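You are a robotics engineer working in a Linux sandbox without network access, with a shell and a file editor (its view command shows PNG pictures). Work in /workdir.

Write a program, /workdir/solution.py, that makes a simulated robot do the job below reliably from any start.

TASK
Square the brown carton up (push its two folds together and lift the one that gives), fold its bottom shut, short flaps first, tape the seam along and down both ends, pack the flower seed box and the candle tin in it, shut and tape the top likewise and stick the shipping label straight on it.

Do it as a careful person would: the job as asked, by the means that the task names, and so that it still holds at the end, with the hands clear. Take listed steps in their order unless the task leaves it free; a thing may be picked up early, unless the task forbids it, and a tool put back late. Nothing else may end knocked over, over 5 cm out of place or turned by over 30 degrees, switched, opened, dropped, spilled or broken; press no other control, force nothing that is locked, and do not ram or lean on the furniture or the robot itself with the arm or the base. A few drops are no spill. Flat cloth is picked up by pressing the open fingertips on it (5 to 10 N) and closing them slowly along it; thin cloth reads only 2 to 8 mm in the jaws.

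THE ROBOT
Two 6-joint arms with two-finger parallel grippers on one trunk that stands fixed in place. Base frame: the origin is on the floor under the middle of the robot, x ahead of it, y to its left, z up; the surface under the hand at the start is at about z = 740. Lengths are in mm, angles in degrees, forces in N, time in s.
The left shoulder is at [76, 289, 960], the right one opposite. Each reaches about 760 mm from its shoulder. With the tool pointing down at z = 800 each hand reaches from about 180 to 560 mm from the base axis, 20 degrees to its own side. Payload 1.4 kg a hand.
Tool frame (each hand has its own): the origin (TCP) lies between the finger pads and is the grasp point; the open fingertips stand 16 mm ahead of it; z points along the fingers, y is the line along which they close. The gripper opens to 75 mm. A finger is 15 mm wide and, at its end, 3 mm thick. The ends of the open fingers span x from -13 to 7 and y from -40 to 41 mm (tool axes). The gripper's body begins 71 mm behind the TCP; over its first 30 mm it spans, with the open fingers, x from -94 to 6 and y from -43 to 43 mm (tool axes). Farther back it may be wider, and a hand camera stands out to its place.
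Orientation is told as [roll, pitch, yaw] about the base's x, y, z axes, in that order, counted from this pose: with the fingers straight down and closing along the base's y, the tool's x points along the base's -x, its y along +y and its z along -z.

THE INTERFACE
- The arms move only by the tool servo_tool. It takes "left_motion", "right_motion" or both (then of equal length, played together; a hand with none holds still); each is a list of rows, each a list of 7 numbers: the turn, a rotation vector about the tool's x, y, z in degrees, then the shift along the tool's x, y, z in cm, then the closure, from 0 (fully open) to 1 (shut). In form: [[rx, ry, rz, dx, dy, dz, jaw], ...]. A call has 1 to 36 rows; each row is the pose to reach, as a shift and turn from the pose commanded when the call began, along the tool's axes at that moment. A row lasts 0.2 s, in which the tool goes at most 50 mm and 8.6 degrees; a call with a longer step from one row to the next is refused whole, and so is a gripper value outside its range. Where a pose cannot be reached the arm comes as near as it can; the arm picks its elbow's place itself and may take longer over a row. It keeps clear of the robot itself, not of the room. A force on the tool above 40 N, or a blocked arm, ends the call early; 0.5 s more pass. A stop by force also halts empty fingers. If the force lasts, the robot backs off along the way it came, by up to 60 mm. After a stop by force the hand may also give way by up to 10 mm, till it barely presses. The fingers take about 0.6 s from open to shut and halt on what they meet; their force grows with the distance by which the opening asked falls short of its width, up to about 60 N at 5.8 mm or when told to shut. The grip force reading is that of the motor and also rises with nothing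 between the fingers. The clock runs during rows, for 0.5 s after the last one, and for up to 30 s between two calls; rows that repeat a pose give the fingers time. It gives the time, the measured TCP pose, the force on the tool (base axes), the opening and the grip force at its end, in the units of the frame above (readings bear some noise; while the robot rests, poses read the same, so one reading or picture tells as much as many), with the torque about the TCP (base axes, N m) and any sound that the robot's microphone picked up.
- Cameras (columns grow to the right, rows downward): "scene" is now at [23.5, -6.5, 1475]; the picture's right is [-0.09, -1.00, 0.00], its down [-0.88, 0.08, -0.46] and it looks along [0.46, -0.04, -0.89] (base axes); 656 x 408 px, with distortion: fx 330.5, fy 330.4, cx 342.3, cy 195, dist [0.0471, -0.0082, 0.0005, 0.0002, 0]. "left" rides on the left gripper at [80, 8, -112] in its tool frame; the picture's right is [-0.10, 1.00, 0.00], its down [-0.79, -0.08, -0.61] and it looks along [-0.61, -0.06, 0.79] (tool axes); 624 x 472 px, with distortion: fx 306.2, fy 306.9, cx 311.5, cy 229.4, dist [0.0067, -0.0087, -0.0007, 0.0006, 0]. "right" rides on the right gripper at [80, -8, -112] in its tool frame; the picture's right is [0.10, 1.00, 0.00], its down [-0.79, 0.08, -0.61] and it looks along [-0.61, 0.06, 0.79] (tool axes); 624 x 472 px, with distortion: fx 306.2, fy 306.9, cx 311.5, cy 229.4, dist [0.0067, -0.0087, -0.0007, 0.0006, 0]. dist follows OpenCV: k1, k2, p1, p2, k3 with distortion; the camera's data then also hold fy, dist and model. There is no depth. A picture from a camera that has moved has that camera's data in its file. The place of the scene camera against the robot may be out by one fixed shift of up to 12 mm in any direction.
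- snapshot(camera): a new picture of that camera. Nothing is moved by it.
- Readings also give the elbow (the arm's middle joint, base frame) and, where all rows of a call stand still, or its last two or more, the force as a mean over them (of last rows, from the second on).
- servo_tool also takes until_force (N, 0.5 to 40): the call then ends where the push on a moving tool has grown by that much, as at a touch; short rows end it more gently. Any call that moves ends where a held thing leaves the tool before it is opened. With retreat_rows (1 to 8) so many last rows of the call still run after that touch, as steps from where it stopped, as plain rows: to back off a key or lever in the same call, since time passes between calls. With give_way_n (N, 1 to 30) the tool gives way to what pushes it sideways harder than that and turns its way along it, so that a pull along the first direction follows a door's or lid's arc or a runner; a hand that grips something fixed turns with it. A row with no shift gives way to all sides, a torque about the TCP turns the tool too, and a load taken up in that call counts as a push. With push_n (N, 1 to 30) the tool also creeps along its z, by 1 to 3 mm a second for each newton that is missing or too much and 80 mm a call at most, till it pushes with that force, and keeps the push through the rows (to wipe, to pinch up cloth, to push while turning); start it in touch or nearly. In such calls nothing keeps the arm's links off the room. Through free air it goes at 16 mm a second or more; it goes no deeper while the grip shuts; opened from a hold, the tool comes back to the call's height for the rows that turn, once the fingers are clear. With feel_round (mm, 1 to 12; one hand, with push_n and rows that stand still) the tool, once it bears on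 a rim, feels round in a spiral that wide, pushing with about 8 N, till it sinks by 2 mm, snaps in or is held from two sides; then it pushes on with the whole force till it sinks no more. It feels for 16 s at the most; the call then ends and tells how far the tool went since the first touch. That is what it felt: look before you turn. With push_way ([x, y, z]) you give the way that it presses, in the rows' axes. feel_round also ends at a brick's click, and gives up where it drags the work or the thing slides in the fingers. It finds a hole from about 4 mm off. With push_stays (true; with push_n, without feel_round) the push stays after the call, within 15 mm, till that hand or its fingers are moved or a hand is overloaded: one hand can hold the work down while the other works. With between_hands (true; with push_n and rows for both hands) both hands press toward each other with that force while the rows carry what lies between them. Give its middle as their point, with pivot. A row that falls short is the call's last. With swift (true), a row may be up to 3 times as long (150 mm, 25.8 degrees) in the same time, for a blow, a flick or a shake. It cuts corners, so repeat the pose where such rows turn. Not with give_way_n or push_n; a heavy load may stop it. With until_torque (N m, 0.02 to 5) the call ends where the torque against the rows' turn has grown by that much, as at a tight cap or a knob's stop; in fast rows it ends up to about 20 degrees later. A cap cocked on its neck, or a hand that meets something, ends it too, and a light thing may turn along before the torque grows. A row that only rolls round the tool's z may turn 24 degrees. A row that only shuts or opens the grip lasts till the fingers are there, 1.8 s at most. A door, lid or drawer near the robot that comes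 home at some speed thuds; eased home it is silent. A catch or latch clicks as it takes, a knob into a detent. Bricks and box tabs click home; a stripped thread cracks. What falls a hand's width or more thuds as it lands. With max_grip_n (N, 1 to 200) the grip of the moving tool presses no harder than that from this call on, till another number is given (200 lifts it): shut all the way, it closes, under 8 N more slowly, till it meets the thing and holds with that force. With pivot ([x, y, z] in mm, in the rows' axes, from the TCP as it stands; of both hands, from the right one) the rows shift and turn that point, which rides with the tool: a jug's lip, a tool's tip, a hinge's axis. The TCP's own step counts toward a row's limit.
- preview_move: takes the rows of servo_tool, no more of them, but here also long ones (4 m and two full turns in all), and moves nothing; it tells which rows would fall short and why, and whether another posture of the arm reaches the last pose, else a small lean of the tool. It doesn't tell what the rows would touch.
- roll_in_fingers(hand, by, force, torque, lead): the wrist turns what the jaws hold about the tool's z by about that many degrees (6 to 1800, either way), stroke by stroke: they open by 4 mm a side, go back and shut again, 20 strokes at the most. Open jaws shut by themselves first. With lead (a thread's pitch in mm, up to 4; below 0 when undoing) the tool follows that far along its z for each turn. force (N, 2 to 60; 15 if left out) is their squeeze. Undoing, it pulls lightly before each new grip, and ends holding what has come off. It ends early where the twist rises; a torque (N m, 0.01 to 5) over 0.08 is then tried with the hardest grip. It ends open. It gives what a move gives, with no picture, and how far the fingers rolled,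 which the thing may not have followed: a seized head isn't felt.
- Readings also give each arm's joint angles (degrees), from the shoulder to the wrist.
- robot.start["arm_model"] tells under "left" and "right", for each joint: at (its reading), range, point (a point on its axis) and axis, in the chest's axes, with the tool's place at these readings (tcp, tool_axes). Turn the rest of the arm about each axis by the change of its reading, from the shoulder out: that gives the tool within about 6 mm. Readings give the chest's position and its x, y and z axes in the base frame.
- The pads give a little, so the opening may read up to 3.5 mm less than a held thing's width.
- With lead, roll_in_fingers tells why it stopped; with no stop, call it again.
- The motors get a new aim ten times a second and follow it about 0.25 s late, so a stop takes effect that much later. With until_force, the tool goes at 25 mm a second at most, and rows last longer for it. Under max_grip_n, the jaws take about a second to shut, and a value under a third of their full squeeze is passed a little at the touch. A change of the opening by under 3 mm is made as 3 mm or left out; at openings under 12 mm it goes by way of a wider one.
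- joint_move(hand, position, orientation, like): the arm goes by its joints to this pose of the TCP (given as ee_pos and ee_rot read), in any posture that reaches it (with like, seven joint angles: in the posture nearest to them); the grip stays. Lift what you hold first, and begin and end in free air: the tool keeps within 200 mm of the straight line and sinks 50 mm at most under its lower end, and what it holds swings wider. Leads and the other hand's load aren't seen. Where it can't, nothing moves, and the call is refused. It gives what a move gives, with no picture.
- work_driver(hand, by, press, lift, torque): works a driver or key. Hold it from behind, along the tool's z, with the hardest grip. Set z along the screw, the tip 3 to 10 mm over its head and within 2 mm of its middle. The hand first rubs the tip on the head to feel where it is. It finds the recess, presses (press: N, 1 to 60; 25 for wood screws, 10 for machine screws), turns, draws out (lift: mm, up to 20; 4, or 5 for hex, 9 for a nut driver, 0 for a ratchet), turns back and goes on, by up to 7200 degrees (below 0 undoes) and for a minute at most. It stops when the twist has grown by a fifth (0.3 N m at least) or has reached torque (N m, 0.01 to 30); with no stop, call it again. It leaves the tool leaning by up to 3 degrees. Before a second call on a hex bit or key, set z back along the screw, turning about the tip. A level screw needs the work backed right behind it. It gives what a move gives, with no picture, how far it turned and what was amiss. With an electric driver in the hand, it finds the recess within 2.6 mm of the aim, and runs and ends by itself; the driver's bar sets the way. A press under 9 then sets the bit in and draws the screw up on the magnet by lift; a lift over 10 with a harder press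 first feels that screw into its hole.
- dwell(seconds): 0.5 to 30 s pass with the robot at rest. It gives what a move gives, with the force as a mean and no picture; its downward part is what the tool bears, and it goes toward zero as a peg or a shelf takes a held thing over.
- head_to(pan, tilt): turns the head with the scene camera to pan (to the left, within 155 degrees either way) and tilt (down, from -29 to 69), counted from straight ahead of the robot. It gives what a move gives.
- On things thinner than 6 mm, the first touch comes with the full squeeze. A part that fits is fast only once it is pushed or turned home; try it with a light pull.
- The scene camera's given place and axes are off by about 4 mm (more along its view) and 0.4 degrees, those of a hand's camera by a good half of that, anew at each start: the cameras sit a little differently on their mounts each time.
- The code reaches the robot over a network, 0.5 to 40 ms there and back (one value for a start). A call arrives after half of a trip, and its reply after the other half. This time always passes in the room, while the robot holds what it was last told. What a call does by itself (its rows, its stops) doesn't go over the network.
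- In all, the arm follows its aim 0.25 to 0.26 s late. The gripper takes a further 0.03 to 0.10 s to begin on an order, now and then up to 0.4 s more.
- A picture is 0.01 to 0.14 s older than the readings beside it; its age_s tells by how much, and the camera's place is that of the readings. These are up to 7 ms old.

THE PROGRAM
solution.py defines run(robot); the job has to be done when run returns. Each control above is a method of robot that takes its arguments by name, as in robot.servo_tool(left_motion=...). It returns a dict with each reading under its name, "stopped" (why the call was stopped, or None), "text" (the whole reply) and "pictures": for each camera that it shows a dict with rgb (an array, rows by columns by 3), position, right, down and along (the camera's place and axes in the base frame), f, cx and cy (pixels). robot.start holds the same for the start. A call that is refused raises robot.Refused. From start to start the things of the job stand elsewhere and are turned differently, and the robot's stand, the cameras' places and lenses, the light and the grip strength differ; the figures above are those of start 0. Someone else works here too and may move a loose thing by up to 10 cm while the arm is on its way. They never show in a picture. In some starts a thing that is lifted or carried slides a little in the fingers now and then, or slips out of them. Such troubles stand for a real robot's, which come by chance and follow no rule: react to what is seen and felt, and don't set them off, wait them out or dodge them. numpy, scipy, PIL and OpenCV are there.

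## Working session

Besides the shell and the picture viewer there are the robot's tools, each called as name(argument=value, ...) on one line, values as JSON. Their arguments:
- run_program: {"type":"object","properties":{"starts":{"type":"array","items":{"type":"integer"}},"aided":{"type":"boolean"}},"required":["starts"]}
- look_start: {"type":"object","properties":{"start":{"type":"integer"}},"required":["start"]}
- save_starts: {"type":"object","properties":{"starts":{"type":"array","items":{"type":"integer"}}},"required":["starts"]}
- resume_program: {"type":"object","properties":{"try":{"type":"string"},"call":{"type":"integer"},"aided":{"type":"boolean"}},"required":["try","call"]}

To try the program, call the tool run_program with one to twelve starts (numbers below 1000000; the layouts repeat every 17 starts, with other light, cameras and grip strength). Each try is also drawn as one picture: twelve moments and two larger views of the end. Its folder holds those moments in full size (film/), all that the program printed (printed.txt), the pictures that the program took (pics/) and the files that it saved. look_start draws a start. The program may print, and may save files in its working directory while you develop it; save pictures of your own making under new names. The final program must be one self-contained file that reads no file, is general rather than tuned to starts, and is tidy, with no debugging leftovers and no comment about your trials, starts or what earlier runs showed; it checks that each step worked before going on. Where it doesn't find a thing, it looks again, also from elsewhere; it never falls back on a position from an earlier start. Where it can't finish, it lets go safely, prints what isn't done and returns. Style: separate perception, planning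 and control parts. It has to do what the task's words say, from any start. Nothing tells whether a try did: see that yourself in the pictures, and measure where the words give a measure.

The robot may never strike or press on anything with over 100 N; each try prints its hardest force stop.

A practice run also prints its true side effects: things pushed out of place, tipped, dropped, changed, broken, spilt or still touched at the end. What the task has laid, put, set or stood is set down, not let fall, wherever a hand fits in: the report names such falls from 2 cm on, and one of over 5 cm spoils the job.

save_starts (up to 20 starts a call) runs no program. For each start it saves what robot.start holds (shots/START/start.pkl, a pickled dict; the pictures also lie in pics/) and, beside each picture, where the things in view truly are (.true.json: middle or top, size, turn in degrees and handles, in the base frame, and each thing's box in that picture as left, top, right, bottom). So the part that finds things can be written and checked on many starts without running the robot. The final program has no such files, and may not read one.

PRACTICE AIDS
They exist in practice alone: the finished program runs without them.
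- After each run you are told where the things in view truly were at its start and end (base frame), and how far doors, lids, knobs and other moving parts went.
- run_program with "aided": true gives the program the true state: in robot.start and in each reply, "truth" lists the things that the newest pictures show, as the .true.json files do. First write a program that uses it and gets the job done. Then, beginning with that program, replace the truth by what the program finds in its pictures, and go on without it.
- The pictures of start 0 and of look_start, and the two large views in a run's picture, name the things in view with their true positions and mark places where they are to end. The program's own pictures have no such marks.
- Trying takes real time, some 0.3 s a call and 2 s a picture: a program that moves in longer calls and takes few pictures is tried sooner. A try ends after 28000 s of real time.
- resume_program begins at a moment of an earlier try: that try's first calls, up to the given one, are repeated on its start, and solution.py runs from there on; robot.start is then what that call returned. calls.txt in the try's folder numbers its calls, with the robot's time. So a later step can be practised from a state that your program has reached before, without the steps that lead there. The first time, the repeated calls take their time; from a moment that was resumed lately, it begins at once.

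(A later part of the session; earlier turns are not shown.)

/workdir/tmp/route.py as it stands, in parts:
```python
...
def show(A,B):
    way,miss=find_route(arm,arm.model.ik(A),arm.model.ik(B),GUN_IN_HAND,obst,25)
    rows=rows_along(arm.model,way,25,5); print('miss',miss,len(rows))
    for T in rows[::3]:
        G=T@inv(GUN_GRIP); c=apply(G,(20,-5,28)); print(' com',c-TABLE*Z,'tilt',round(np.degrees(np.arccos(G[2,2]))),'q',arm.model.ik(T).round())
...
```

View /workdir/runs/138_start175/film.png

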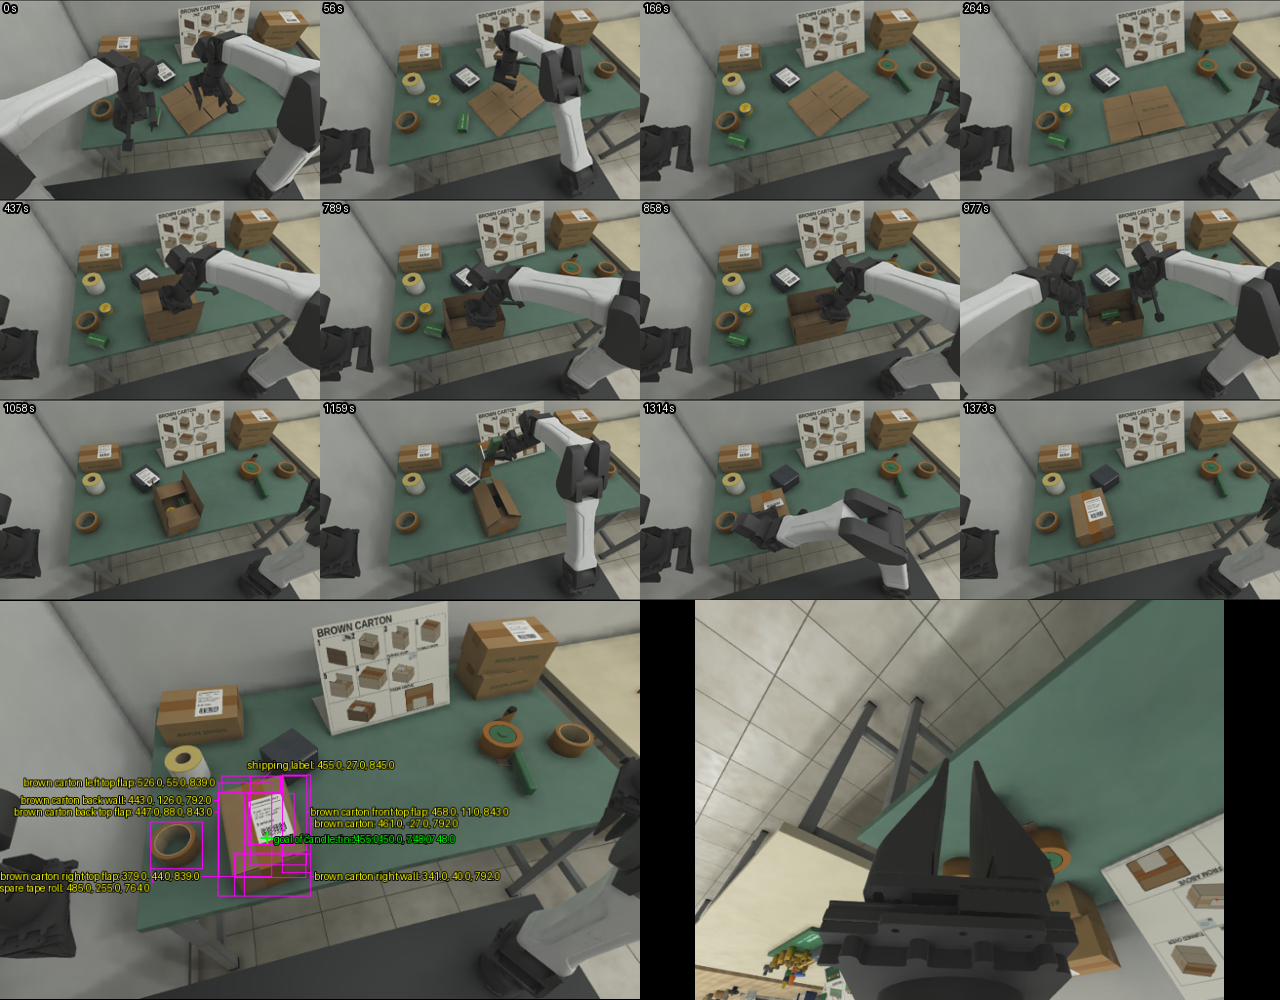

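run_program(starts=[188,189,190,191,192,193,194,195,196,197])

```text
start 188: the program ran to its end; ended at 1238 s after 1249 calls; force stops 0; side effects: none; picture: runs/139_start188/film.png
truly, at the start (base frame, mm): brown carton middle [474.0, -265.0, 742.0], turned -75.0 degrees; flower seed box middle [502.0, -58.0, 760.0], turned -146.0 degrees; brown carton inside top [431.0, -277.0, 818.0], turned -75.0 degrees; candle tin middle [560.0, 66.0, 761.0], turned 85.0 degrees; brown carton left bottom flap middle [383.0, -254.0, 748.0], turned to 0.0 degrees (shut 90.0, open 0.0); brown carton front bottom flap middle [389.0, -289.0, 742.0], turned to 0.0 degrees (shut 90.0, open 0.0); brown carton left wall middle [465.0, -231.0, 748.0], turned to 2.0 degrees (shut 90.0, open 0.0); brown carton back bottom flap middle [428.0, -433.0, 751.0], turned to 0.0 degrees (shut 90.0, open 0.0); brown carton left top flap middle [547.0, -209.0, 748.0], turned to 0.0 degrees (shut 90.0, open 0.0); brown carton back wall middle [514.0, -410.0, 751.0], turned to 178.0 degrees (shut 90.0, open 0.0); brown carton front top flap middle [560.0, -242.0, 742.0], turned to 0.0 degrees (shut 90.0, open 0.0); spare tape roll middle [485.0, 255.0, 764.0], turned -90.0 degrees; brown carton back top flap middle [600.0, -386.0, 751.0], turned to 0.0 degrees (shut 90.0, open 0.0)
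truly, at the end (base frame, mm): brown carton middle [446.0, -185.0, 792.0], turned -168.0 degrees; shipping label middle [419.0, -78.0, 845.0], turned -77.0 degrees; spare tape roll middle [485.0, 255.0, 764.0], turned -90.0 degrees; green tape gun middle [518.0, -598.0, 769.0], turned 11.0 degrees; brown carton back wall middle [407.0, -36.0, 792.0], turned to 92.6 degrees (shut 90.0, open 0.0); brown carton right wall middle [317.0, -134.0, 792.0], turned to 87.4 degrees (shut 90.0, open 0.0)
truly, parts that move: brown carton left bottom flap turns from 90 (shut) to 0 (open) degrees: 0 at the start, 0 to 144.6 on the way, 89.7 at the end; brown carton front bottom flap turns from 90 (shut) to 0 (open) degrees: 0 at the start, -0.6 to 90.3 on the way, 90 at the end; brown carton left wall turns from 90 (shut) to 0 (open) degrees: 2 at the start, 2 to 135 on the way, 87.4 at the end; brown carton back bottom flap turns from 90 (shut) to 0 (open) degrees: 0 at the start, -14.7 to 90.3 on the way, 90 at the end; brown carton left top flap turns from 90 (shut) to 0 (open) degrees: 0 at the start, 0 to 148.7 on the way, 90.2 at the end; brown carton back wall turns from 90 (shut) to 0 (open) degrees: 178 at the start, 45 to 178 on the way, 92.6 at the end; brown carton front top flap turns from 90 (shut) to 0 (open) degrees: 0 at the start, -2.3 to 90.3 on the way, 90.2 at the end; brown carton back top flap turns from 90 (shut) to 0 (open) degrees: 0 at the start, -1 to 90.3 on the way, 90.3 at the end
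done

start 189: the program ran to its end; ended at 1328 s after 1397 calls; force stops 0; side effects: none; picture: runs/139_start189/film.png
truly, at the start (base frame, mm): brown carton middle [465.0, -229.0, 742.0], turned -93.0 degrees; flower seed box middle [363.0, 52.0, 760.0], turned -86.0 degrees; brown carton inside top [421.0, -227.0, 818.0], turned -93.0 degrees; candle tin middle [465.0, 140.0, 761.0], turned -118.0 degrees; shipping label middle [617.0, 58.0, 815.0], turned -114.0 degrees; brown carton left bottom flap middle [382.0, -190.0, 748.0], turned to 0.0 degrees (shut 90.0, open 0.0); brown carton front bottom flap middle [377.0, -225.0, 742.0], turned to 0.0 degrees (shut 90.0, open 0.0); brown carton left wall middle [467.0, -194.0, 748.0], turned to 2.0 degrees (shut 90.0, open 0.0); brown carton back bottom flap middle [370.0, -375.0, 751.0], turned to 0.0 degrees (shut 90.0, open 0.0); brown carton back wall middle [459.0, -379.0, 751.0], turned to 178.0 degrees (shut 90.0, open 0.0); brown carton left top flap middle [552.0, -198.0, 748.0], turned to 0.0 degrees (shut 90.0, open 0.0); brown carton front top flap middle [554.0, -233.0, 742.0], turned to 0.0 degrees (shut 90.0, open 0.0); brown carton back top flap middle [548.0, -383.0, 751.0], turned to 0.0 degrees (shut 90.0, open 0.0); spare tape roll middle [435.0, 255.0, 764.0], turned -90.0 degrees; leaflet middle [770.0, -277.0, 873.0], turned -84.0 degrees; label feeder middle [641.0, 48.0, 777.0], turned -114.0 degrees
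truly, at the end (base frame, mm): shipping label middle [426.0, -53.0, 845.0], turned -74.0 degrees; spare tape roll middle [435.0, 255.0, 764.0], turned -90.0 degrees; brown carton back wall middle [406.0, -8.0, 792.0], turned to 92.5 degrees (shut 90.0, open 0.0); brown carton back top flap middle [417.0, -45.0, 843.0], turned to 90.3 degrees (shut 90.0, open 0.0); green tape gun middle [549.0, -628.0, 769.0], turned 14.0 degrees
truly, parts that move: brown carton left bottom flap turns from 90 (shut) to 0 (open) degrees: 0 at the start, 0 to 142.7 on the way, 89.7 at the end; brown carton front bottom flap turns from 90 (shut) to 0 (open) degrees: 0 at the start, -0.6 to 90.4 on the way, 90.4 at the end; brown carton left wall turns from 90 (shut) to 0 (open) degrees: 2 at the start, 2 to 135 on the way, 87.5 at the end; brown carton back bottom flap turns from 90 (shut) to 0 (open) degrees: 0 at the start, -10.8 to 90.3 on the way, 90 at the end; brown carton back wall turns from 90 (shut) to 0 (open) degrees: 178 at the start, 45 to 178 on the way, 92.5 at the end; brown carton left top flap turns from 90 (shut) to 0 (open) degrees: 0 at the start, 0 to 145.5 on the way, 90 at the end; brown carton front top flap turns from 90 (shut) to 0 (open) degrees: 0 at the start, -2.4 to 90.3 on the way, 90.2 at the end; brown carton back top flap turns from 90 (shut) to 0 (open) degrees: 0 at the start, -14 to 90.3 on the way, 90.3 at the end
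done

start 190: the program ran to its end; ended at 1275 s after 1326 calls; force stops 0; side effects: none; picture: runs/139_start190/film.png
truly, at the start (base frame, mm): flower seed box middle [350.0, -44.0, 760.0], turned -15.0 degrees; brown carton inside top [427.0, -239.0, 818.0], turned -85.0 degrees; candle tin middle [468.0, 21.0, 761.0], turned -20.0 degrees; shipping label middle [577.0, -19.0, 815.0], turned -89.0 degrees; brown carton left bottom flap middle [383.0, -208.0, 748.0], turned to 0.0 degrees (shut 90.0, open 0.0); spare tape roll middle [385.0, 305.0, 764.0], turned -90.0 degrees; brown carton front bottom flap middle [383.0, -243.0, 742.0], turned to 0.0 degrees (shut 90.0, open 0.0); brown carton back bottom flap middle [396.0, -392.0, 751.0], turned to 0.0 degrees (shut 90.0, open 0.0); brown carton left wall middle [468.0, -200.0, 748.0], turned to 2.0 degrees (shut 90.0, open 0.0); brown carton back wall middle [485.0, -384.0, 751.0], turned to 178.0 degrees (shut 90.0, open 0.0); brown carton left top flap middle [553.0, -192.0, 748.0], turned to 0.0 degrees (shut 90.0, open 0.0); brown carton front top flap middle [560.0, -227.0, 742.0], turned to 0.0 degrees (shut 90.0, open 0.0); brown carton back top flap middle [573.0, -376.0, 751.0], turned to 0.0 degrees (shut 90.0, open 0.0); spare printer roll middle [605.0, 275.0, 780.0], turned -90.0 degrees; label feeder middle [603.0, -19.0, 777.0], turned -89.0 degrees
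truly, at the end (base frame, mm): brown carton middle [466.0, -265.0, 792.0], turned -175.0 degrees; shipping label middle [458.0, -160.0, 845.0], turned -86.0 degrees; spare tape roll middle [385.0, 305.0, 764.0], turned -90.0 degrees; green tape gun middle [490.0, -632.0, 769.0], turned 3.0 degrees; brown carton right top flap middle [383.0, -193.0, 839.0], turned to 90.0 degrees (shut 90.0, open 0.0); brown carton right wall middle [345.0, -198.0, 792.0], turned to 87.8 degrees (shut 90.0, open 0.0); brown carton front top flap middle [463.0, -227.0, 843.0], turned to 90.3 degrees (shut 90.0, open 0.0); spare printer roll middle [605.0, 275.0, 780.0], turned -90.0 degrees
truly, parts that move: brown carton left bottom flap turns from 90 (shut) to 0 (open) degrees: 0 at the start, 0 to 151.6 on the way, 89.7 at the end; brown carton front bottom flap turns from 90 (shut) to 0 (open) degrees: 0 at the start, -0.4 to 90.4 on the way, 90.1 at the end; brown carton back bottom flap turns from 90 (shut) to 0 (open) degrees: 0 at the start, -13.1 to 90.3 on the way, 90 at the end; brown carton left wall turns from 90 (shut) to 0 (open) degrees: 2 at the start, 2 to 135 on the way, 87.8 at the end; brown carton back wall turns from 90 (shut) to 0 (open) degrees: 178 at the start, 45 to 178 on the way, 92.2 at the end; brown carton left top flap turns from 90 (shut) to 0 (open) degrees: 0 at the start, 0 to 153.6 on the way, 93 at the end; brown carton front top flap turns from 90 (shut) to 0 (open) degrees: 0 at the start, -2.6 to 90.4 on the way, 90.3 at the end; brown carton back top flap turns from 90 (shut) to 0 (open) degrees: 0 at the start, -3.6 to 90.3 on the way, 90.3 at the end
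trouble: the flower seed box has been moved
trouble: stopped in row 12 (right hand): the held thing left the tool
done

start 191: the program ran to its end; ended at 1167 s after 1200 calls; force stops 0; side effects: none; picture: runs/139_start191/film.png
truly, at the start (base frame, mm): brown carton middle [399.0, -160.0, 742.0], turned -95.0 degrees; flower seed box middle [315.0, 69.0, 760.0], turned 167.0 degrees; brown carton inside top [355.0, -156.0, 818.0], turned -95.0 degrees; candle tin middle [388.0, 216.0, 761.0], turned 12.0 degrees; shipping label middle [567.0, 91.0, 815.0], turned -122.0 degrees; brown carton front bottom flap middle [311.0, -152.0, 742.0], turned to 0.0 degrees (shut 90.0, open 0.0); brown carton left bottom flap middle [318.0, -117.0, 748.0], turned to 0.0 degrees (shut 90.0, open 0.0); brown carton left wall middle [402.0, -125.0, 748.0], turned to 2.0 degrees (shut 90.0, open 0.0); brown carton back bottom flap middle [297.0, -301.0, 751.0], turned to 0.0 degrees (shut 90.0, open 0.0); brown carton back wall middle [385.0, -310.0, 751.0], turned to 178.0 degrees (shut 90.0, open 0.0); brown carton front top flap middle [488.0, -169.0, 742.0], turned to 0.0 degrees (shut 90.0, open 0.0); brown carton left top flap middle [487.0, -133.0, 748.0], turned to 0.0 degrees (shut 90.0, open 0.0); brown carton back top flap middle [473.0, -318.0, 751.0], turned to 0.0 degrees (shut 90.0, open 0.0); label feeder middle [589.0, 77.0, 777.0], turned -122.0 degrees; spare tape roll middle [385.0, 355.0, 764.0], turned -90.0 degrees; green tape gun middle [468.0, -521.0, 769.0], turned 5.0 degrees
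truly, at the end (base frame, mm): brown carton middle [453.0, -183.0, 792.0], turned -167.0 degrees; shipping label middle [428.0, -82.0, 845.0], turned -77.0 degrees; spare tape roll middle [385.0, 355.0, 764.0], turned -90.0 degrees; green tape gun middle [465.0, -522.0, 769.0], turned 5.0 degrees; spare tape roll middle [465.0, -755.0, 764.0], turned -90.0 degrees; brown carton back wall middle [412.0, -35.0, 792.0], turned to 92.5 degrees (shut 90.0, open 0.0); brown carton right wall middle [324.0, -134.0, 792.0], turned to 87.5 degrees (shut 90.0, open 0.0)
truly, parts that move: brown carton front bottom flap turns from 90 (shut) to 0 (open) degrees: 0 at the start, -1.5 to 90.3 on the way, 90 at the end; brown carton left bottom flap turns from 90 (shut) to 0 (open) degrees: 0 at the start, 0 to 142.8 on the way, 89.7 at the end; brown carton left wall turns from 90 (shut) to 0 (open) degrees: 2 at the start, 2 to 135 on the way, 87.5 at the end; brown carton back bottom flap turns from 90 (shut) to 0 (open) degrees: 0 at the start, -11.5 to 90.3 on the way, 90 at the end; brown carton back wall turns from 90 (shut) to 0 (open) degrees: 178 at the start, 45 to 178 on the way, 92.5 at the end; brown carton front top flap turns from 90 (shut) to 0 (open) degrees: 0 at the start, -2.3 to 90.3 on the way, 90.2 at the end; brown carton left top flap turns from 90 (shut) to 0 (open) degrees: 0 at the start, 0 to 144.4 on the way, 90 at the end; brown carton back top flap turns from 90 (shut) to 0 (open) degrees: 0 at the start, -3.3 to 90.3 on the way, 90.3 at the end
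done

start 192: the program ran to its end; ended at 1060 s after 1023 calls; force stops 0; side effects: none; picture: runs/139_start192/film.png
truly, at the start (base frame, mm): brown carton middle [475.0, -182.0, 742.0], turned -65.0 degrees; flower seed box middle [421.0, 6.0, 760.0], turned 166.0 degrees; brown carton inside top [435.0, -201.0, 818.0], turned -65.0 degrees; candle tin middle [580.0, 129.0, 761.0], turned 157.0 degrees; shipping label middle [657.0, -62.0, 815.0], turned -60.0 degrees; brown carton left bottom flap middle [383.0, -186.0, 748.0], turned to 0.0 degrees (shut 90.0, open 0.0); brown carton front bottom flap middle [395.0, -220.0, 742.0], turned to 0.0 degrees (shut 90.0, open 0.0); brown carton back bottom flap middle [459.0, -355.0, 751.0], turned to 0.0 degrees (shut 90.0, open 0.0); brown carton left wall middle [460.0, -150.0, 748.0], turned to 2.0 degrees (shut 90.0, open 0.0); brown carton back wall middle [539.0, -317.0, 751.0], turned to 178.0 degrees (shut 90.0, open 0.0); brown carton left top flap middle [537.0, -114.0, 748.0], turned to 0.0 degrees (shut 90.0, open 0.0); brown carton front top flap middle [555.0, -144.0, 742.0], turned to 0.0 degrees (shut 90.0, open 0.0); spare tape roll middle [485.0, 255.0, 764.0], turned -90.0 degrees; brown carton back top flap middle [620.0, -279.0, 751.0], turned to 0.0 degrees (shut 90.0, open 0.0)
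truly, at the end (base frame, mm): brown carton middle [460.0, -244.0, 792.0], turned -175.0 degrees; flower seed box middle [455.0, -216.0, 767.0], turned 2.0 degrees; candle tin middle [432.0, -148.0, 766.0], turned -95.0 degrees; shipping label middle [657.0, -62.0, 815.0], turned -60.0 degrees; spare tape roll middle [485.0, 255.0, 764.0], turned -90.0 degrees; green tape gun middle [523.0, -476.0, 767.0], turned 54.0 degrees; brown carton right top flap middle [376.0, -173.0, 839.0], turned to 90.0 degrees (shut 90.0, open 0.0); brown carton right wall middle [338.0, -178.0, 792.0], turned to 87.4 degrees (shut 90.0, open 0.0); brown carton front top flap middle [457.0, -214.0, 866.0], turned to 53.3 degrees (shut 90.0, open 0.0)
truly, parts that move: brown carton left bottom flap turns from 90 (shut) to 0 (open) degrees: 0 at the start, 0 to 142.7 on the way, 89.7 at the end; brown carton front bottom flap turns from 90 (shut) to 0 (open) degrees: 0 at the start, -0.8 to 90.3 on the way, 90 at the end; brown carton back bottom flap turns from 90 (shut) to 0 (open) degrees: 0 at the start, -13.5 to 90.3 on the way, 90.2 at the end; brown carton left wall turns from 90 (shut) to 0 (open) degrees: 2 at the start, 2 to 135 on the way, 87.4 at the end; brown carton back wall turns from 90 (shut) to 0 (open) degrees: 178 at the start, 45 to 178 on the way, 92.6 at the end; brown carton left top flap turns from 90 (shut) to 0 (open) degrees: 0 at the start, 0 to 143.1 on the way, 89.8 at the end; brown carton front top flap turns from 90 (shut) to 0 (open) degrees: 0 at the start, -1.7 to 90.3 on the way, 53.3 at the end; brown carton back top flap turns from 90 (shut) to 0 (open) degrees: 0 at the start, -0.5 to 86.9 on the way, 50.3 at the end
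trouble: stopped in row 17 (right hand): the held thing left the tool
trouble: the tape gun lies upside down
trouble: the tape gun lies upside down
trouble: the tape gun lies upside down
trouble: the tape gun lies upside down
not done: tape the top; stick the label on

start 193: the program ran to its end; ended at 1263 s after 1334 calls; force stops 0; side effects: none; picture: runs/139_start193/film.png
truly, at the start (base frame, mm): brown carton middle [407.0, -192.0, 742.0], turned -107.0 degrees; flower seed box middle [256.0, -60.0, 760.0], turned -85.0 degrees; brown carton inside top [365.0, -178.0, 818.0], turned -107.0 degrees; candle tin middle [313.0, 134.0, 761.0], turned 113.0 degrees; shipping label middle [433.0, 127.0, 815.0], turned -54.0 degrees; brown carton front bottom flap middle [322.0, -165.0, 742.0], turned to 0.0 degrees (shut 90.0, open 0.0); brown carton left bottom flap middle [337.0, -133.0, 748.0], turned to 0.0 degrees (shut 90.0, open 0.0); brown carton left wall middle [418.0, -158.0, 748.0], turned to 2.0 degrees (shut 90.0, open 0.0); brown carton back bottom flap middle [278.0, -308.0, 751.0], turned to 0.0 degrees (shut 90.0, open 0.0); brown carton back wall middle [363.0, -335.0, 751.0], turned to 178.0 degrees (shut 90.0, open 0.0); brown carton left top flap middle [499.0, -183.0, 748.0], turned to 0.0 degrees (shut 90.0, open 0.0); brown carton front top flap middle [492.0, -218.0, 742.0], turned to 0.0 degrees (shut 90.0, open 0.0); brown carton back top flap middle [448.0, -361.0, 751.0], turned to 0.0 degrees (shut 90.0, open 0.0); label feeder middle [454.0, 143.0, 777.0], turned -54.0 degrees; spare tape roll middle [385.0, 305.0, 764.0], turned -90.0 degrees; leaflet middle [711.0, -185.0, 873.0], turned -95.0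 degrees
truly, at the end (base frame, mm): brown carton middle [451.0, -182.0, 792.0], turned -168.0 degrees; shipping label middle [428.0, -79.0, 845.0], turned -79.0 degrees; spare tape roll middle [385.0, 305.0, 764.0], turned -90.0 degrees; label feeder middle [454.0, 143.0, 777.0], turned -54.0 degrees; green tape gun middle [505.0, -531.0, 769.0], turned 9.0 degrees; brown carton back wall middle [412.0, -33.0, 792.0], turned to 92.6 degrees (shut 90.0, open 0.0); brown carton right wall middle [322.0, -131.0, 792.0], turned to 87.4 degrees (shut 90.0, open 0.0); brown carton back top flap middle [420.0, -70.0, 843.0], turned to 90.3 degrees (shut 90.0, open 0.0)
truly, parts that move: brown carton front bottom flap turns from 90 (shut) to 0 (open) degrees: 0 at the start, -0.6 to 90.3 on the way, 90 at the end; brown carton left bottom flap turns from 90 (shut) to 0 (open) degrees: 0 at the start, 0 to 144.1 on the way, 89.7 at the end; brown carton left wall turns from 90 (shut) to 0 (open) degrees: 2 at the start, 2 to 135 on the way, 87.4 at the end; brown carton back bottom flap turns from 90 (shut) to 0 (open) degrees: 0 at the start, -11.7 to 90.3 on the way, 90 at the end; brown carton back wall turns from 90 (shut) to 0 (open) degrees: 178 at the start, 45 to 178 on the way, 92.6 at the end; brown carton left top flap turns from 90 (shut) to 0 (open) degrees: 0 at the start, 0 to 150.9 on the way, 90.5 at the end; brown carton front top flap turns from 90 (shut) to 0 (open) degrees: 0 at the start, -6.9 to 90.4 on the way, 90.2 at the end; brown carton back top flap turns from 90 (shut) to 0 (open) degrees: 0 at the start, -0.8 to 90.3 on the way, 90.3 at the end
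trouble: stopped in row 9 (right hand): the held thing left the tool
done

start 194: the program ran to its end; ended at 1274 s after 1300 calls; force stops 0; side effects: none; picture: runs/139_start194/film.png
truly, at the start (base frame, mm): brown carton middle [439.0, -166.0, 742.0], turned -104.0 degrees; flower seed box middle [393.0, 54.0, 760.0], turned -5.0 degrees; brown carton inside top [396.0, -155.0, 818.0], turned -104.0 degrees; candle tin middle [365.0, 161.0, 761.0], turned 73.0 degrees; shipping label middle [621.0, 59.0, 815.0], turned -82.0 degrees; brown carton front bottom flap middle [353.0, -144.0, 742.0], turned to 0.0 degrees (shut 90.0, open 0.0); brown carton left bottom flap middle [365.0, -111.0, 748.0], turned to 0.0 degrees (shut 90.0, open 0.0); brown carton back bottom flap middle [315.0, -289.0, 751.0], turned to 0.0 degrees (shut 90.0, open 0.0); brown carton left wall middle [447.0, -132.0, 748.0], turned to 2.0 degrees (shut 90.0, open 0.0); brown carton back wall middle [401.0, -311.0, 751.0], turned to 178.0 degrees (shut 90.0, open 0.0); spare tape roll middle [435.0, 305.0, 764.0], turned -90.0 degrees; brown carton left top flap middle [530.0, -153.0, 748.0], turned to 0.0 degrees (shut 90.0, open 0.0); brown carton front top flap middle [525.0, -188.0, 742.0], turned to 0.0 degrees (shut 90.0, open 0.0); brown carton back top flap middle [487.0, -333.0, 751.0], turned to 0.0 degrees (shut 90.0, open 0.0); label feeder middle [646.0, 63.0, 777.0], turned -82.0 degrees; spare printer roll middle [655.0, 275.0, 780.0], turned -90.0 degrees
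truly, at the end (base frame, mm): brown carton middle [475.0, -200.0, 792.0], turned -168.0 degrees; candle tin middle [439.0, -107.0, 766.0], turned -120.0 degrees; shipping label middle [465.0, -151.0, 845.0], turned -77.0 degrees; spare tape roll middle [435.0, 305.0, 764.0], turned -90.0 degrees; green tape gun middle [526.0, -647.0, 769.0], turned -7.0 degrees; brown carton right wall middle [348.0, -148.0, 792.0], turned to 88.3 degrees (shut 90.0, open 0.0); brown carton right top flap middle [385.0, -139.0, 839.0], turned to 90.0 degrees (shut 90.0, open 0.0)
truly, parts that move: brown carton front bottom flap turns from 90 (shut) to 0 (open) degrees: 0 at the start, -0.7 to 90.3 on the way, 90 at the end; brown carton left bottom flap turns from 90 (shut) to 0 (open) degrees: 0 at the start, 0 to 146.8 on the way, 89.7 at the end; brown carton back bottom flap turns from 90 (shut) to 0 (open) degrees: 0 at the start, -14.2 to 90.3 on the way, 90.1 at the end; brown carton left wall turns from 90 (shut) to 0 (open) degrees: 2 at the start, 2 to 135 on the way, 88.3 at the end; brown carton back wall turns from 90 (shut) to 0 (open) degrees: 178 at the start, 45 to 178 on the way, 91.7 at the end; brown carton left top flap turns from 90 (shut) to 0 (open) degrees: 0 at the start, 0 to 144.3 on the way, 90 at the end; brown carton front top flap turns from 90 (shut) to 0 (open) degrees: 0 at the start, -3.1 to 90.3 on the way, 90.3 at the end; brown carton back top flap turns from 90 (shut) to 0 (open) degrees: 0 at the start, -1 to 90.3 on the way, 90.2 at the end
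trouble: the candle tin has been moved
done

start 195: the program ran to its end; ended at 1258 s after 1264 calls; force stops 0; side effects: none; picture: runs/139_start195/film.png
truly, at the start (base frame, mm): brown carton middle [419.0, -165.0, 742.0], turned -86.0 degrees; flower seed box middle [402.0, 94.0, 760.0], turned 97.0 degrees; brown carton inside top [374.0, -168.0, 818.0], turned -86.0 degrees; candle tin middle [396.0, 254.0, 761.0], turned -19.0 degrees; shipping label middle [572.0, 125.0, 815.0], turned -81.0 degrees; brown carton left bottom flap middle [332.0, -136.0, 748.0], turned to 0.0 degrees (shut 90.0, open 0.0); brown carton front bottom flap middle [330.0, -171.0, 742.0], turned to 0.0 degrees (shut 90.0, open 0.0); brown carton left wall middle [417.0, -130.0, 748.0], turned to 2.0 degrees (shut 90.0, open 0.0); brown carton left top flap middle [501.0, -125.0, 748.0], turned to 0.0 degrees (shut 90.0, open 0.0); brown carton front top flap middle [507.0, -159.0, 742.0], turned to 0.0 degrees (shut 90.0, open 0.0); brown carton back bottom flap middle [340.0, -321.0, 751.0], turned to 0.0 degrees (shut 90.0, open 0.0); brown carton back wall middle [429.0, -315.0, 751.0], turned to 178.0 degrees (shut 90.0, open 0.0); spare tape roll middle [435.0, 355.0, 764.0], turned -90.0 degrees; brown carton back top flap middle [517.0, -309.0, 751.0], turned to 0.0 degrees (shut 90.0, open 0.0); label feeder middle [598.0, 129.0, 777.0], turned -81.0 degrees
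truly, at the end (base frame, mm): brown carton middle [450.0, -183.0, 792.0], turned -167.0 degrees; shipping label middle [426.0, -80.0, 845.0], turned -77.0 degrees; spare tape roll middle [435.0, 355.0, 764.0], turned -90.0 degrees; green tape gun middle [504.0, -600.0, 769.0], turned 2.0 degrees; brown carton back wall middle [409.0, -35.0, 792.0], turned to 92.6 degrees (shut 90.0, open 0.0); brown carton right wall middle [321.0, -134.0, 792.0], turned to 87.4 degrees (shut 90.0, open 0.0)
truly, parts that move: brown carton left bottom flap turns from 90 (shut) to 0 (open) degrees: 0 at the start, 0 to 143.9 on the way, 89.7 at the end; brown carton front bottom flap turns from 90 (shut) to 0 (open) degrees: 0 at the start, -0.8 to 90.3 on the way, 90 at the end; brown carton left wall turns from 90 (shut) to 0 (open) degrees: 2 at the start, 2 to 135 on the way, 87.4 at the end; brown carton left top flap turns from 90 (shut) to 0 (open) degrees: 0 at the start, 0 to 148.4 on the way, 90.1 at the end; brown carton front top flap turns from 90 (shut) to 0 (open) degrees: 0 at the start, -1.7 to 90.4 on the way, 90.2 at the end; brown carton back bottom flap turns from 90 (shut) to 0 (open) degrees: 0 at the start, -12.7 to 90.3 on the way, 90 at the end; brown carton back wall turns from 90 (shut) to 0 (open) degrees: 178 at the start, 45 to 178 on the way, 92.6 at the end; brown carton back top flap turns from 90 (shut) to 0 (open) degrees: 0 at the start, -0.7 to 90.3 on the way, 90.3 at the end
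trouble: the flower seed box has been moved
done

start 196: the program ran to its end; ended at 1184 s after 1218 calls; force stops 0; side effects: none; picture: runs/139_start196/film.png
truly, at the start (base frame, mm): brown carton middle [482.0, -253.0, 742.0], turned -89.0 degrees; flower seed box middle [461.0, -54.0, 760.0], turned 169.0 degrees; brown carton inside top [438.0, -253.0, 818.0], turned -89.0 degrees; candle tin middle [391.0, 61.0, 761.0], turned -118.0 degrees; shipping label middle [595.0, 63.0, 815.0], turned -113.0 degrees; brown carton left bottom flap middle [397.0, -219.0, 748.0], turned to 0.0 degrees (shut 90.0, open 0.0); brown carton front bottom flap middle [394.0, -254.0, 742.0], turned to 0.0 degrees (shut 90.0, open 0.0); brown carton left wall middle [482.0, -217.0, 748.0], turned to 2.0 degrees (shut 90.0, open 0.0); brown carton back bottom flap middle [396.0, -404.0, 751.0], turned to 0.0 degrees (shut 90.0, open 0.0); spare tape roll middle [485.0, 255.0, 764.0], turned -90.0 degrees; brown carton back wall middle [484.0, -402.0, 751.0], turned to 178.0 degrees (shut 90.0, open 0.0); brown carton left top flap middle [567.0, -216.0, 748.0], turned to 0.0 degrees (shut 90.0, open 0.0); brown carton front top flap middle [571.0, -251.0, 742.0], turned to 0.0 degrees (shut 90.0, open 0.0); label feeder middle [619.0, 53.0, 777.0], turned -113.0 degrees; brown carton back top flap middle [573.0, -401.0, 751.0], turned to 0.0 degrees (shut 90.0, open 0.0)
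truly, at the end (base frame, mm): brown carton middle [458.0, -183.0, 792.0], turned -167.0 degrees; shipping label middle [432.0, -80.0, 845.0], turned -77.0 degrees; spare tape roll middle [485.0, 255.0, 764.0], turned -90.0 degrees; green tape gun middle [546.0, -585.0, 769.0], turned 7.0 degrees; brown carton back wall middle [417.0, -35.0, 792.0], turned to 92.5 degrees (shut 90.0, open 0.0)
truly, parts that move: brown carton left bottom flap turns from 90 (shut) to 0 (open) degrees: 0 at the start, 0 to 150.3 on the way, 89.7 at the end; brown carton front bottom flap turns from 90 (shut) to 0 (open) degrees: 0 at the start, -0.7 to 90.3 on the way, 90 at the end; brown carton left wall turns from 90 (shut) to 0 (open) degrees: 2 at the start, 2 to 135 on the way, 87.5 at the end; brown carton back bottom flap turns from 90 (shut) to 0 (open) degrees: 0 at the start, -12.6 to 90.3 on the way, 90 at the end; brown carton back wall turns from 90 (shut) to 0 (open) degrees: 178 at the start, 45 to 178 on the way, 92.5 at the end; brown carton left top flap turns from 90 (shut) to 0 (open) degrees: 0 at the start, 0 to 151.3 on the way, 91.7 at the end; brown carton front top flap turns from 90 (shut) to 0 (open) degrees: 0 at the start, -1.2 to 90.4 on the way, 90.3 at the end; brown carton back top flap turns from 90 (shut) to 0 (open) degrees: 0 at the start, -1 to 90.3 on the way, 90.3 at the end
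done

start 197: the program ran to its end; ended at 1259 s after 1275 calls; force stops 0; side effects: none; picture: runs/139_start197/film.png
truly, at the start (base frame, mm): brown carton middle [335.0, -187.0, 742.0], turned -99.0 degrees; flower seed box middle [255.0, 47.0, 760.0], turned 131.0 degrees; brown carton inside top [291.0, -179.0, 818.0], turned -99.0 degrees; candle tin middle [417.0, 144.0, 761.0], turned 163.0 degrees; shipping label middle [525.0, 116.0, 815.0], turned -76.0 degrees; brown carton left wall middle [341.0, -152.0, 748.0], turned to 2.0 degrees (shut 90.0, open 0.0); brown carton left top flap middle [425.0, -165.0, 748.0], turned to 0.0 degrees (shut 90.0, open 0.0); brown carton front top flap middle [423.0, -201.0, 742.0], turned to 0.0 degrees (shut 90.0, open 0.0); brown carton left bottom flap middle [257.0, -138.0, 748.0], turned to 0.0 degrees (shut 90.0, open 0.0); brown carton front bottom flap middle [248.0, -172.0, 742.0], turned to 0.0 degrees (shut 90.0, open 0.0); brown carton back wall middle [312.0, -334.0, 751.0], turned to 178.0 degrees (shut 90.0, open 0.0); brown carton back top flap middle [399.0, -349.0, 751.0], turned to 0.0 degrees (shut 90.0, open 0.0); brown carton back bottom flap middle [224.0, -320.0, 751.0], turned to 0.0 degrees (shut 90.0, open 0.0); label feeder middle [550.0, 122.0, 777.0], turned -76.0 degrees; spare tape roll middle [335.0, 355.0, 764.0], turned -90.0 degrees; spare printer roll middle [555.0, 325.0, 780.0], turned -90.0 degrees
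truly, at the end (base frame, mm): shipping label middle [419.0, -88.0, 845.0], turned -77.0 degrees; spare tape roll middle [335.0, 355.0, 764.0], turned -90.0 degrees; green tape gun middle [452.0, -561.0, 769.0], turned 14.0 degrees; spare tape roll middle [415.0, -755.0, 764.0], turned -90.0 degrees; spare printer roll middle [555.0, 325.0, 780.0], turned -90.0 degrees; brown carton right wall middle [314.0, -140.0, 792.0], turned to 87.5 degrees (shut 90.0, open 0.0); brown carton right top flap middle [351.0, -131.0, 839.0], turned to 90.0 degrees (shut 90.0, open 0.0); brown carton back wall middle [404.0, -42.0, 792.0], turned to 92.5 degrees (shut 90.0, open 0.0); label feeder middle [550.0, 122.0, 777.0], turned -76.0 degrees
truly, parts that move: brown carton left wall turns from 90 (shut) to 0 (open) degrees: 2 at the start, 2 to 135 on the way, 87.5 at the end; brown carton left top flap turns from 90 (shut) to 0 (open) degrees: 0 at the start, 0 to 146.6 on the way, 90 at the end; brown carton front top flap turns from 90 (shut) to 0 (open) degrees: 0 at the start, -2.2 to 90.3 on the way, 90.2 at the end; brown carton left bottom flap turns from 90 (shut) to 0 (open) degrees: 0 at the start, 0 to 145.8 on the way, 89.7 at the end; brown carton front bottom flap turns from 90 (shut) to 0 (open) degrees: 0 at the start, -2.2 to 90.3 on the way, 90 at the end; brown carton back wall turns from 90 (shut) to 0 (open) degrees: 178 at the start, 45 to 178 on the way, 92.5 at the end; brown carton back top flap turns from 90 (shut) to 0 (open) degrees: 0 at the start, -6.2 to 90.3 on the way, 90.3 at the end; brown carton back bottom flap turns from 90 (shut) to 0 (open) degrees: 0 at the start, -12.5 to 90.3 on the way, 90 at the end
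trouble: stopped in row 17 (right hand): the held thing left the tool
done
```

```bash
cd /workdir && cp solution.py tmp/final_139.py; F=""; for s in 188 189 190 191 192 193 194 195 196 197; do f=$(ls runs/139_start$s/pics/*scene*.png | tail -1); F="$F $f:250,140,430,290"; done; python3 dev/show.py tmp/end139.png 4 2 $F; cat dev/show.py; for s in 190 192 193 197; do echo == $s; grep -n -i "left the tool\|stopped" runs/139_start$s/calls.txt | head; wc -l runs/139_start$s/calls.txt; done; ls runs/139_start192/pics | tail -30 | tr '\n' ' '
```

```text
#!/usr/bin/env python3
"""show.py out cols scale files... ; hand pictures are turned upright; file:x0,y0,x1,y1 crops"""
import sys, cv2, numpy as np, os
out, cols, sc = sys.argv[1], int(sys.argv[2]), float(sys.argv[3])
ims = []
for f in sys.argv[4:]:
    crop = None
    if ':' in f:
        f, c = f.split(':'); crop = list(map(int, c.split(',')))
    im = cv2.imread(f)
    if ('_left' in f or '_right' in f) and not os.environ.get('RAW'): im = im[::-1, ::-1].copy()
    if crop: im = im[crop[1]:crop[3], crop[0]:crop[2]]
    im = cv2.resize(im, None, fx=sc, fy=sc, interpolation=cv2.INTER_CUBIC if sc > 1 else cv2.INTER_AREA)
    cv2.putText(im, os.path.basename(f)[:-4], (3, 14), 0, 0.5, (0, 255, 255), 1)
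    ims.append(im)
h = max(i.shape[0] for i in ims); w = max(i.shape[1] for i in ims)
ims = [cv2.copyMakeBorder(i, 0, h - i.shape[0], 0, w - i.shape[1], 0) for i in ims]
while len(ims) % cols: ims.append(np.zeros_like(ims[0]))
cv2.imwrite(out, np.vstack([np.hstack(ims[i:i + cols]) for i in range(0, len(ims), cols)]))
== 190
1326 runs/139_start190/calls.txt
== 192
1023 runs/139_start192/calls.txt
== 193
1334 runs/139_start193/calls.txt
== 197
1275 runs/139_start197/calls.txt
741_scene.json 741_scene.png 758_scene.json 758_scene.png 768_left.json 768_left.png 774_left.json 774_left.png 791_scene.json 791_scene.png 806_scene.json 806_scene.png 814_left.json 814_left.png 818_left.json 818_left.png 833_scene.json 833_scene.png 848_scene.json 848_scene.png 855_scene.json 855_scene.png 924_scene.json 924_scene.png 929_scene.json 929_scene.png 942_scene.json 942_scene.png 949_scene.json 949_scene.png 
```

View /workdir/tmp/end139.png

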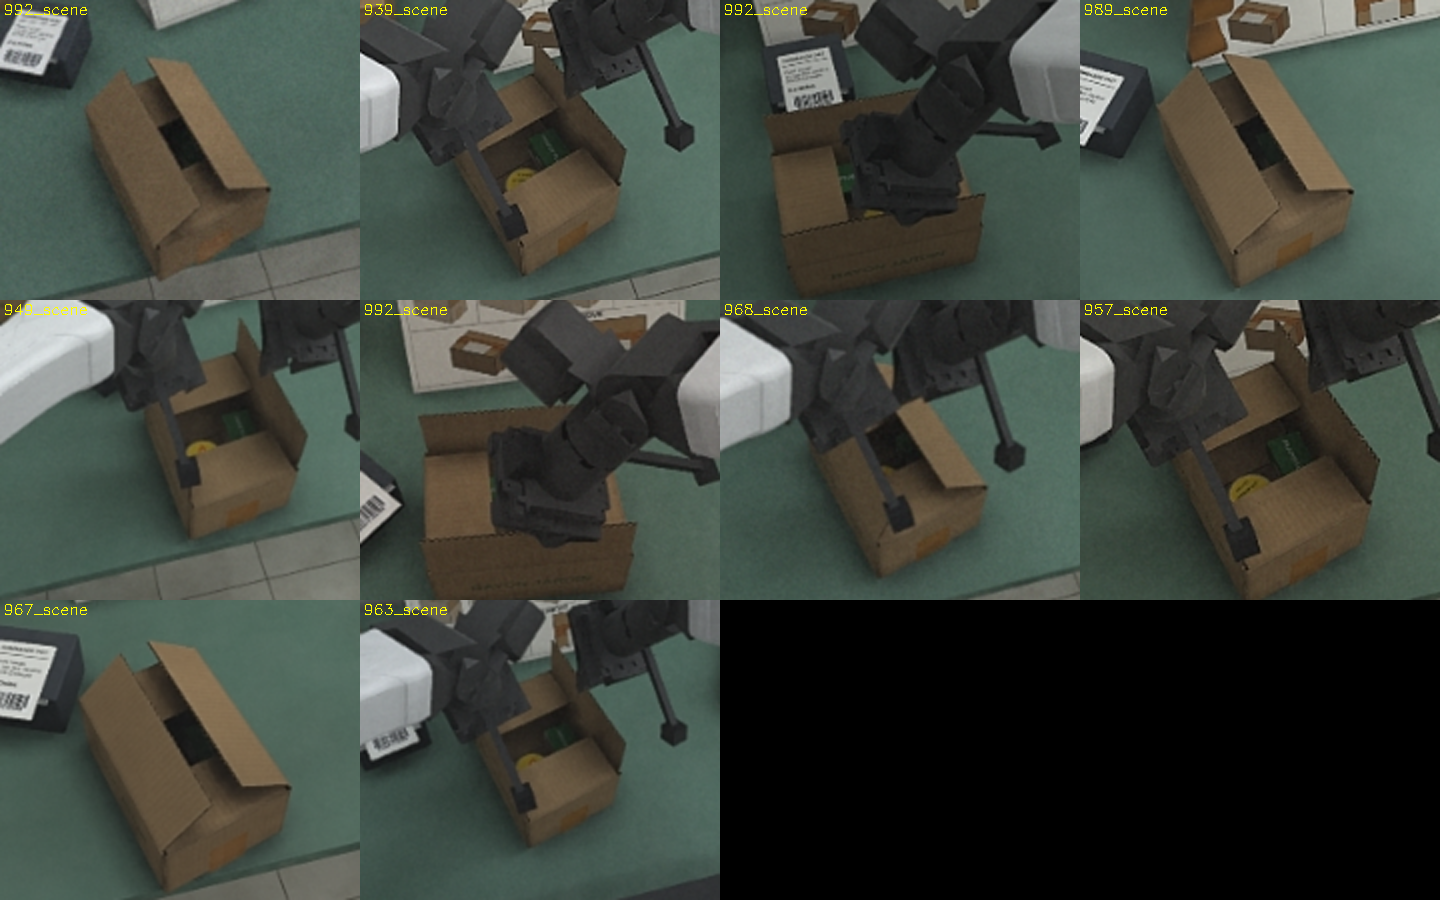

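```bash
cd /workdir && cat > dev/ends.sh <<'E'
#!/bin/bash
# ends.sh NNN -> tmp/endNNN.png
cd /workdir; F=""
for d in $(ls -dv runs/$1_start*); do f=$(ls -v $d/pics/*scene*.png | tail -1); F="$F $f:235,135,425,295"; done
python3 dev/show.py tmp/end$1.png 4 2 $F
E
chmod +x dev/ends.sh; dev/ends.sh 139; for s in 190 192 193 197; do echo == $s; ls -v runs/139_start$s/pics/*.png | xargs -n1 basename | sed 's/.png//; s/_scene/s/; s/_right/R/; s/_left/L/' | tr '\n' ' '; echo; done
```

```text
== 190
000L 000R 000s 007s 012L 016L 021L 026L 031L 039R 043R 048R 053R 058R 061s 066L 073L 081s 088L 092L 122s 131L 137L 167s 181s 195s 200L 204L 209L 214L 219L 225R 230R 236R 241R 245R 248s 262s 304s 313s 329s 336s 424s 433s 446s 453s 539s 549R 555R 586s 596R 603R 631s 632s 771s 784s 813s 820s 837s 843L 849L 866s 881s 891L 897L 914s 929s 936s 989s 992s 1005s 1012s 1086s 1096R 1102R 1125s 1126s 1258s 1264L 1266L 1285s 1290s 1367s 
== 192
000L 000R 000s 007s 012L 016L 022L 027L 032L 039R 045R 049R 054R 060R 064s 076L 082L 113s 122L 126L 156s 170s 184s 189L 194L 198L 202L 207L 213R 219R 223R 228R 232R 235s 249s 291s 300s 316s 323s 389s 398s 411s 418s 481s 491R 496R 516s 520R 524R 552s 553s 688s 701s 730s 741s 758s 768L 774L 791s 806s 814L 818L 833s 848s 855s 924s 929s 942s 949s 1015s 1023R 1029R 1058s 1059s 1060s 1061s 
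== 193
000L 000R 000s 007s 013L 018L 024L 029L 033L 041R 047R 052R 058R 063R 066s 074L 080L 108s 122s 136s 140L 145L 149L 154L 158L 165R 169R 174R 178R 183R 186s 200s 242s 251s 267s 274s 334s 343s 356s 363s 446s 453s 545s 551R 555R 583s 593R 599R 625s 626s 765s 778s 807s 814s 831s 841L 845L 864s 879s 885L 889L 900s 915s 922s 985s 992s 1005s 1012s 1080s 1088R 1094R 1123s 1124s 1264s 1274L 1276L 1295s 1300s 1373s 
== 197
000L 000R 000s 007s 012L 016L 021L 026L 030L 038R 044R 049R 054R 059R 063s 075L 081L 112s 118L 125L 155s 165s 179s 183L 188L 193L 199L 203L 210R 215R 219R 223R 228R 231s 245s 287s 292s 308s 315s 379s 388s 401s 408s 492s 503R 509R 535s 536s 675s 681R 685R 711s 722s 751s 760s 777s 787L 793L 810s 825s 835L 842L 861s 876s 883s 938s 943s 956s 963s 1029s 1039R 1045R 1075s 1076s 1216s 1220L 1222L 1241s 1246s 1317s 
```

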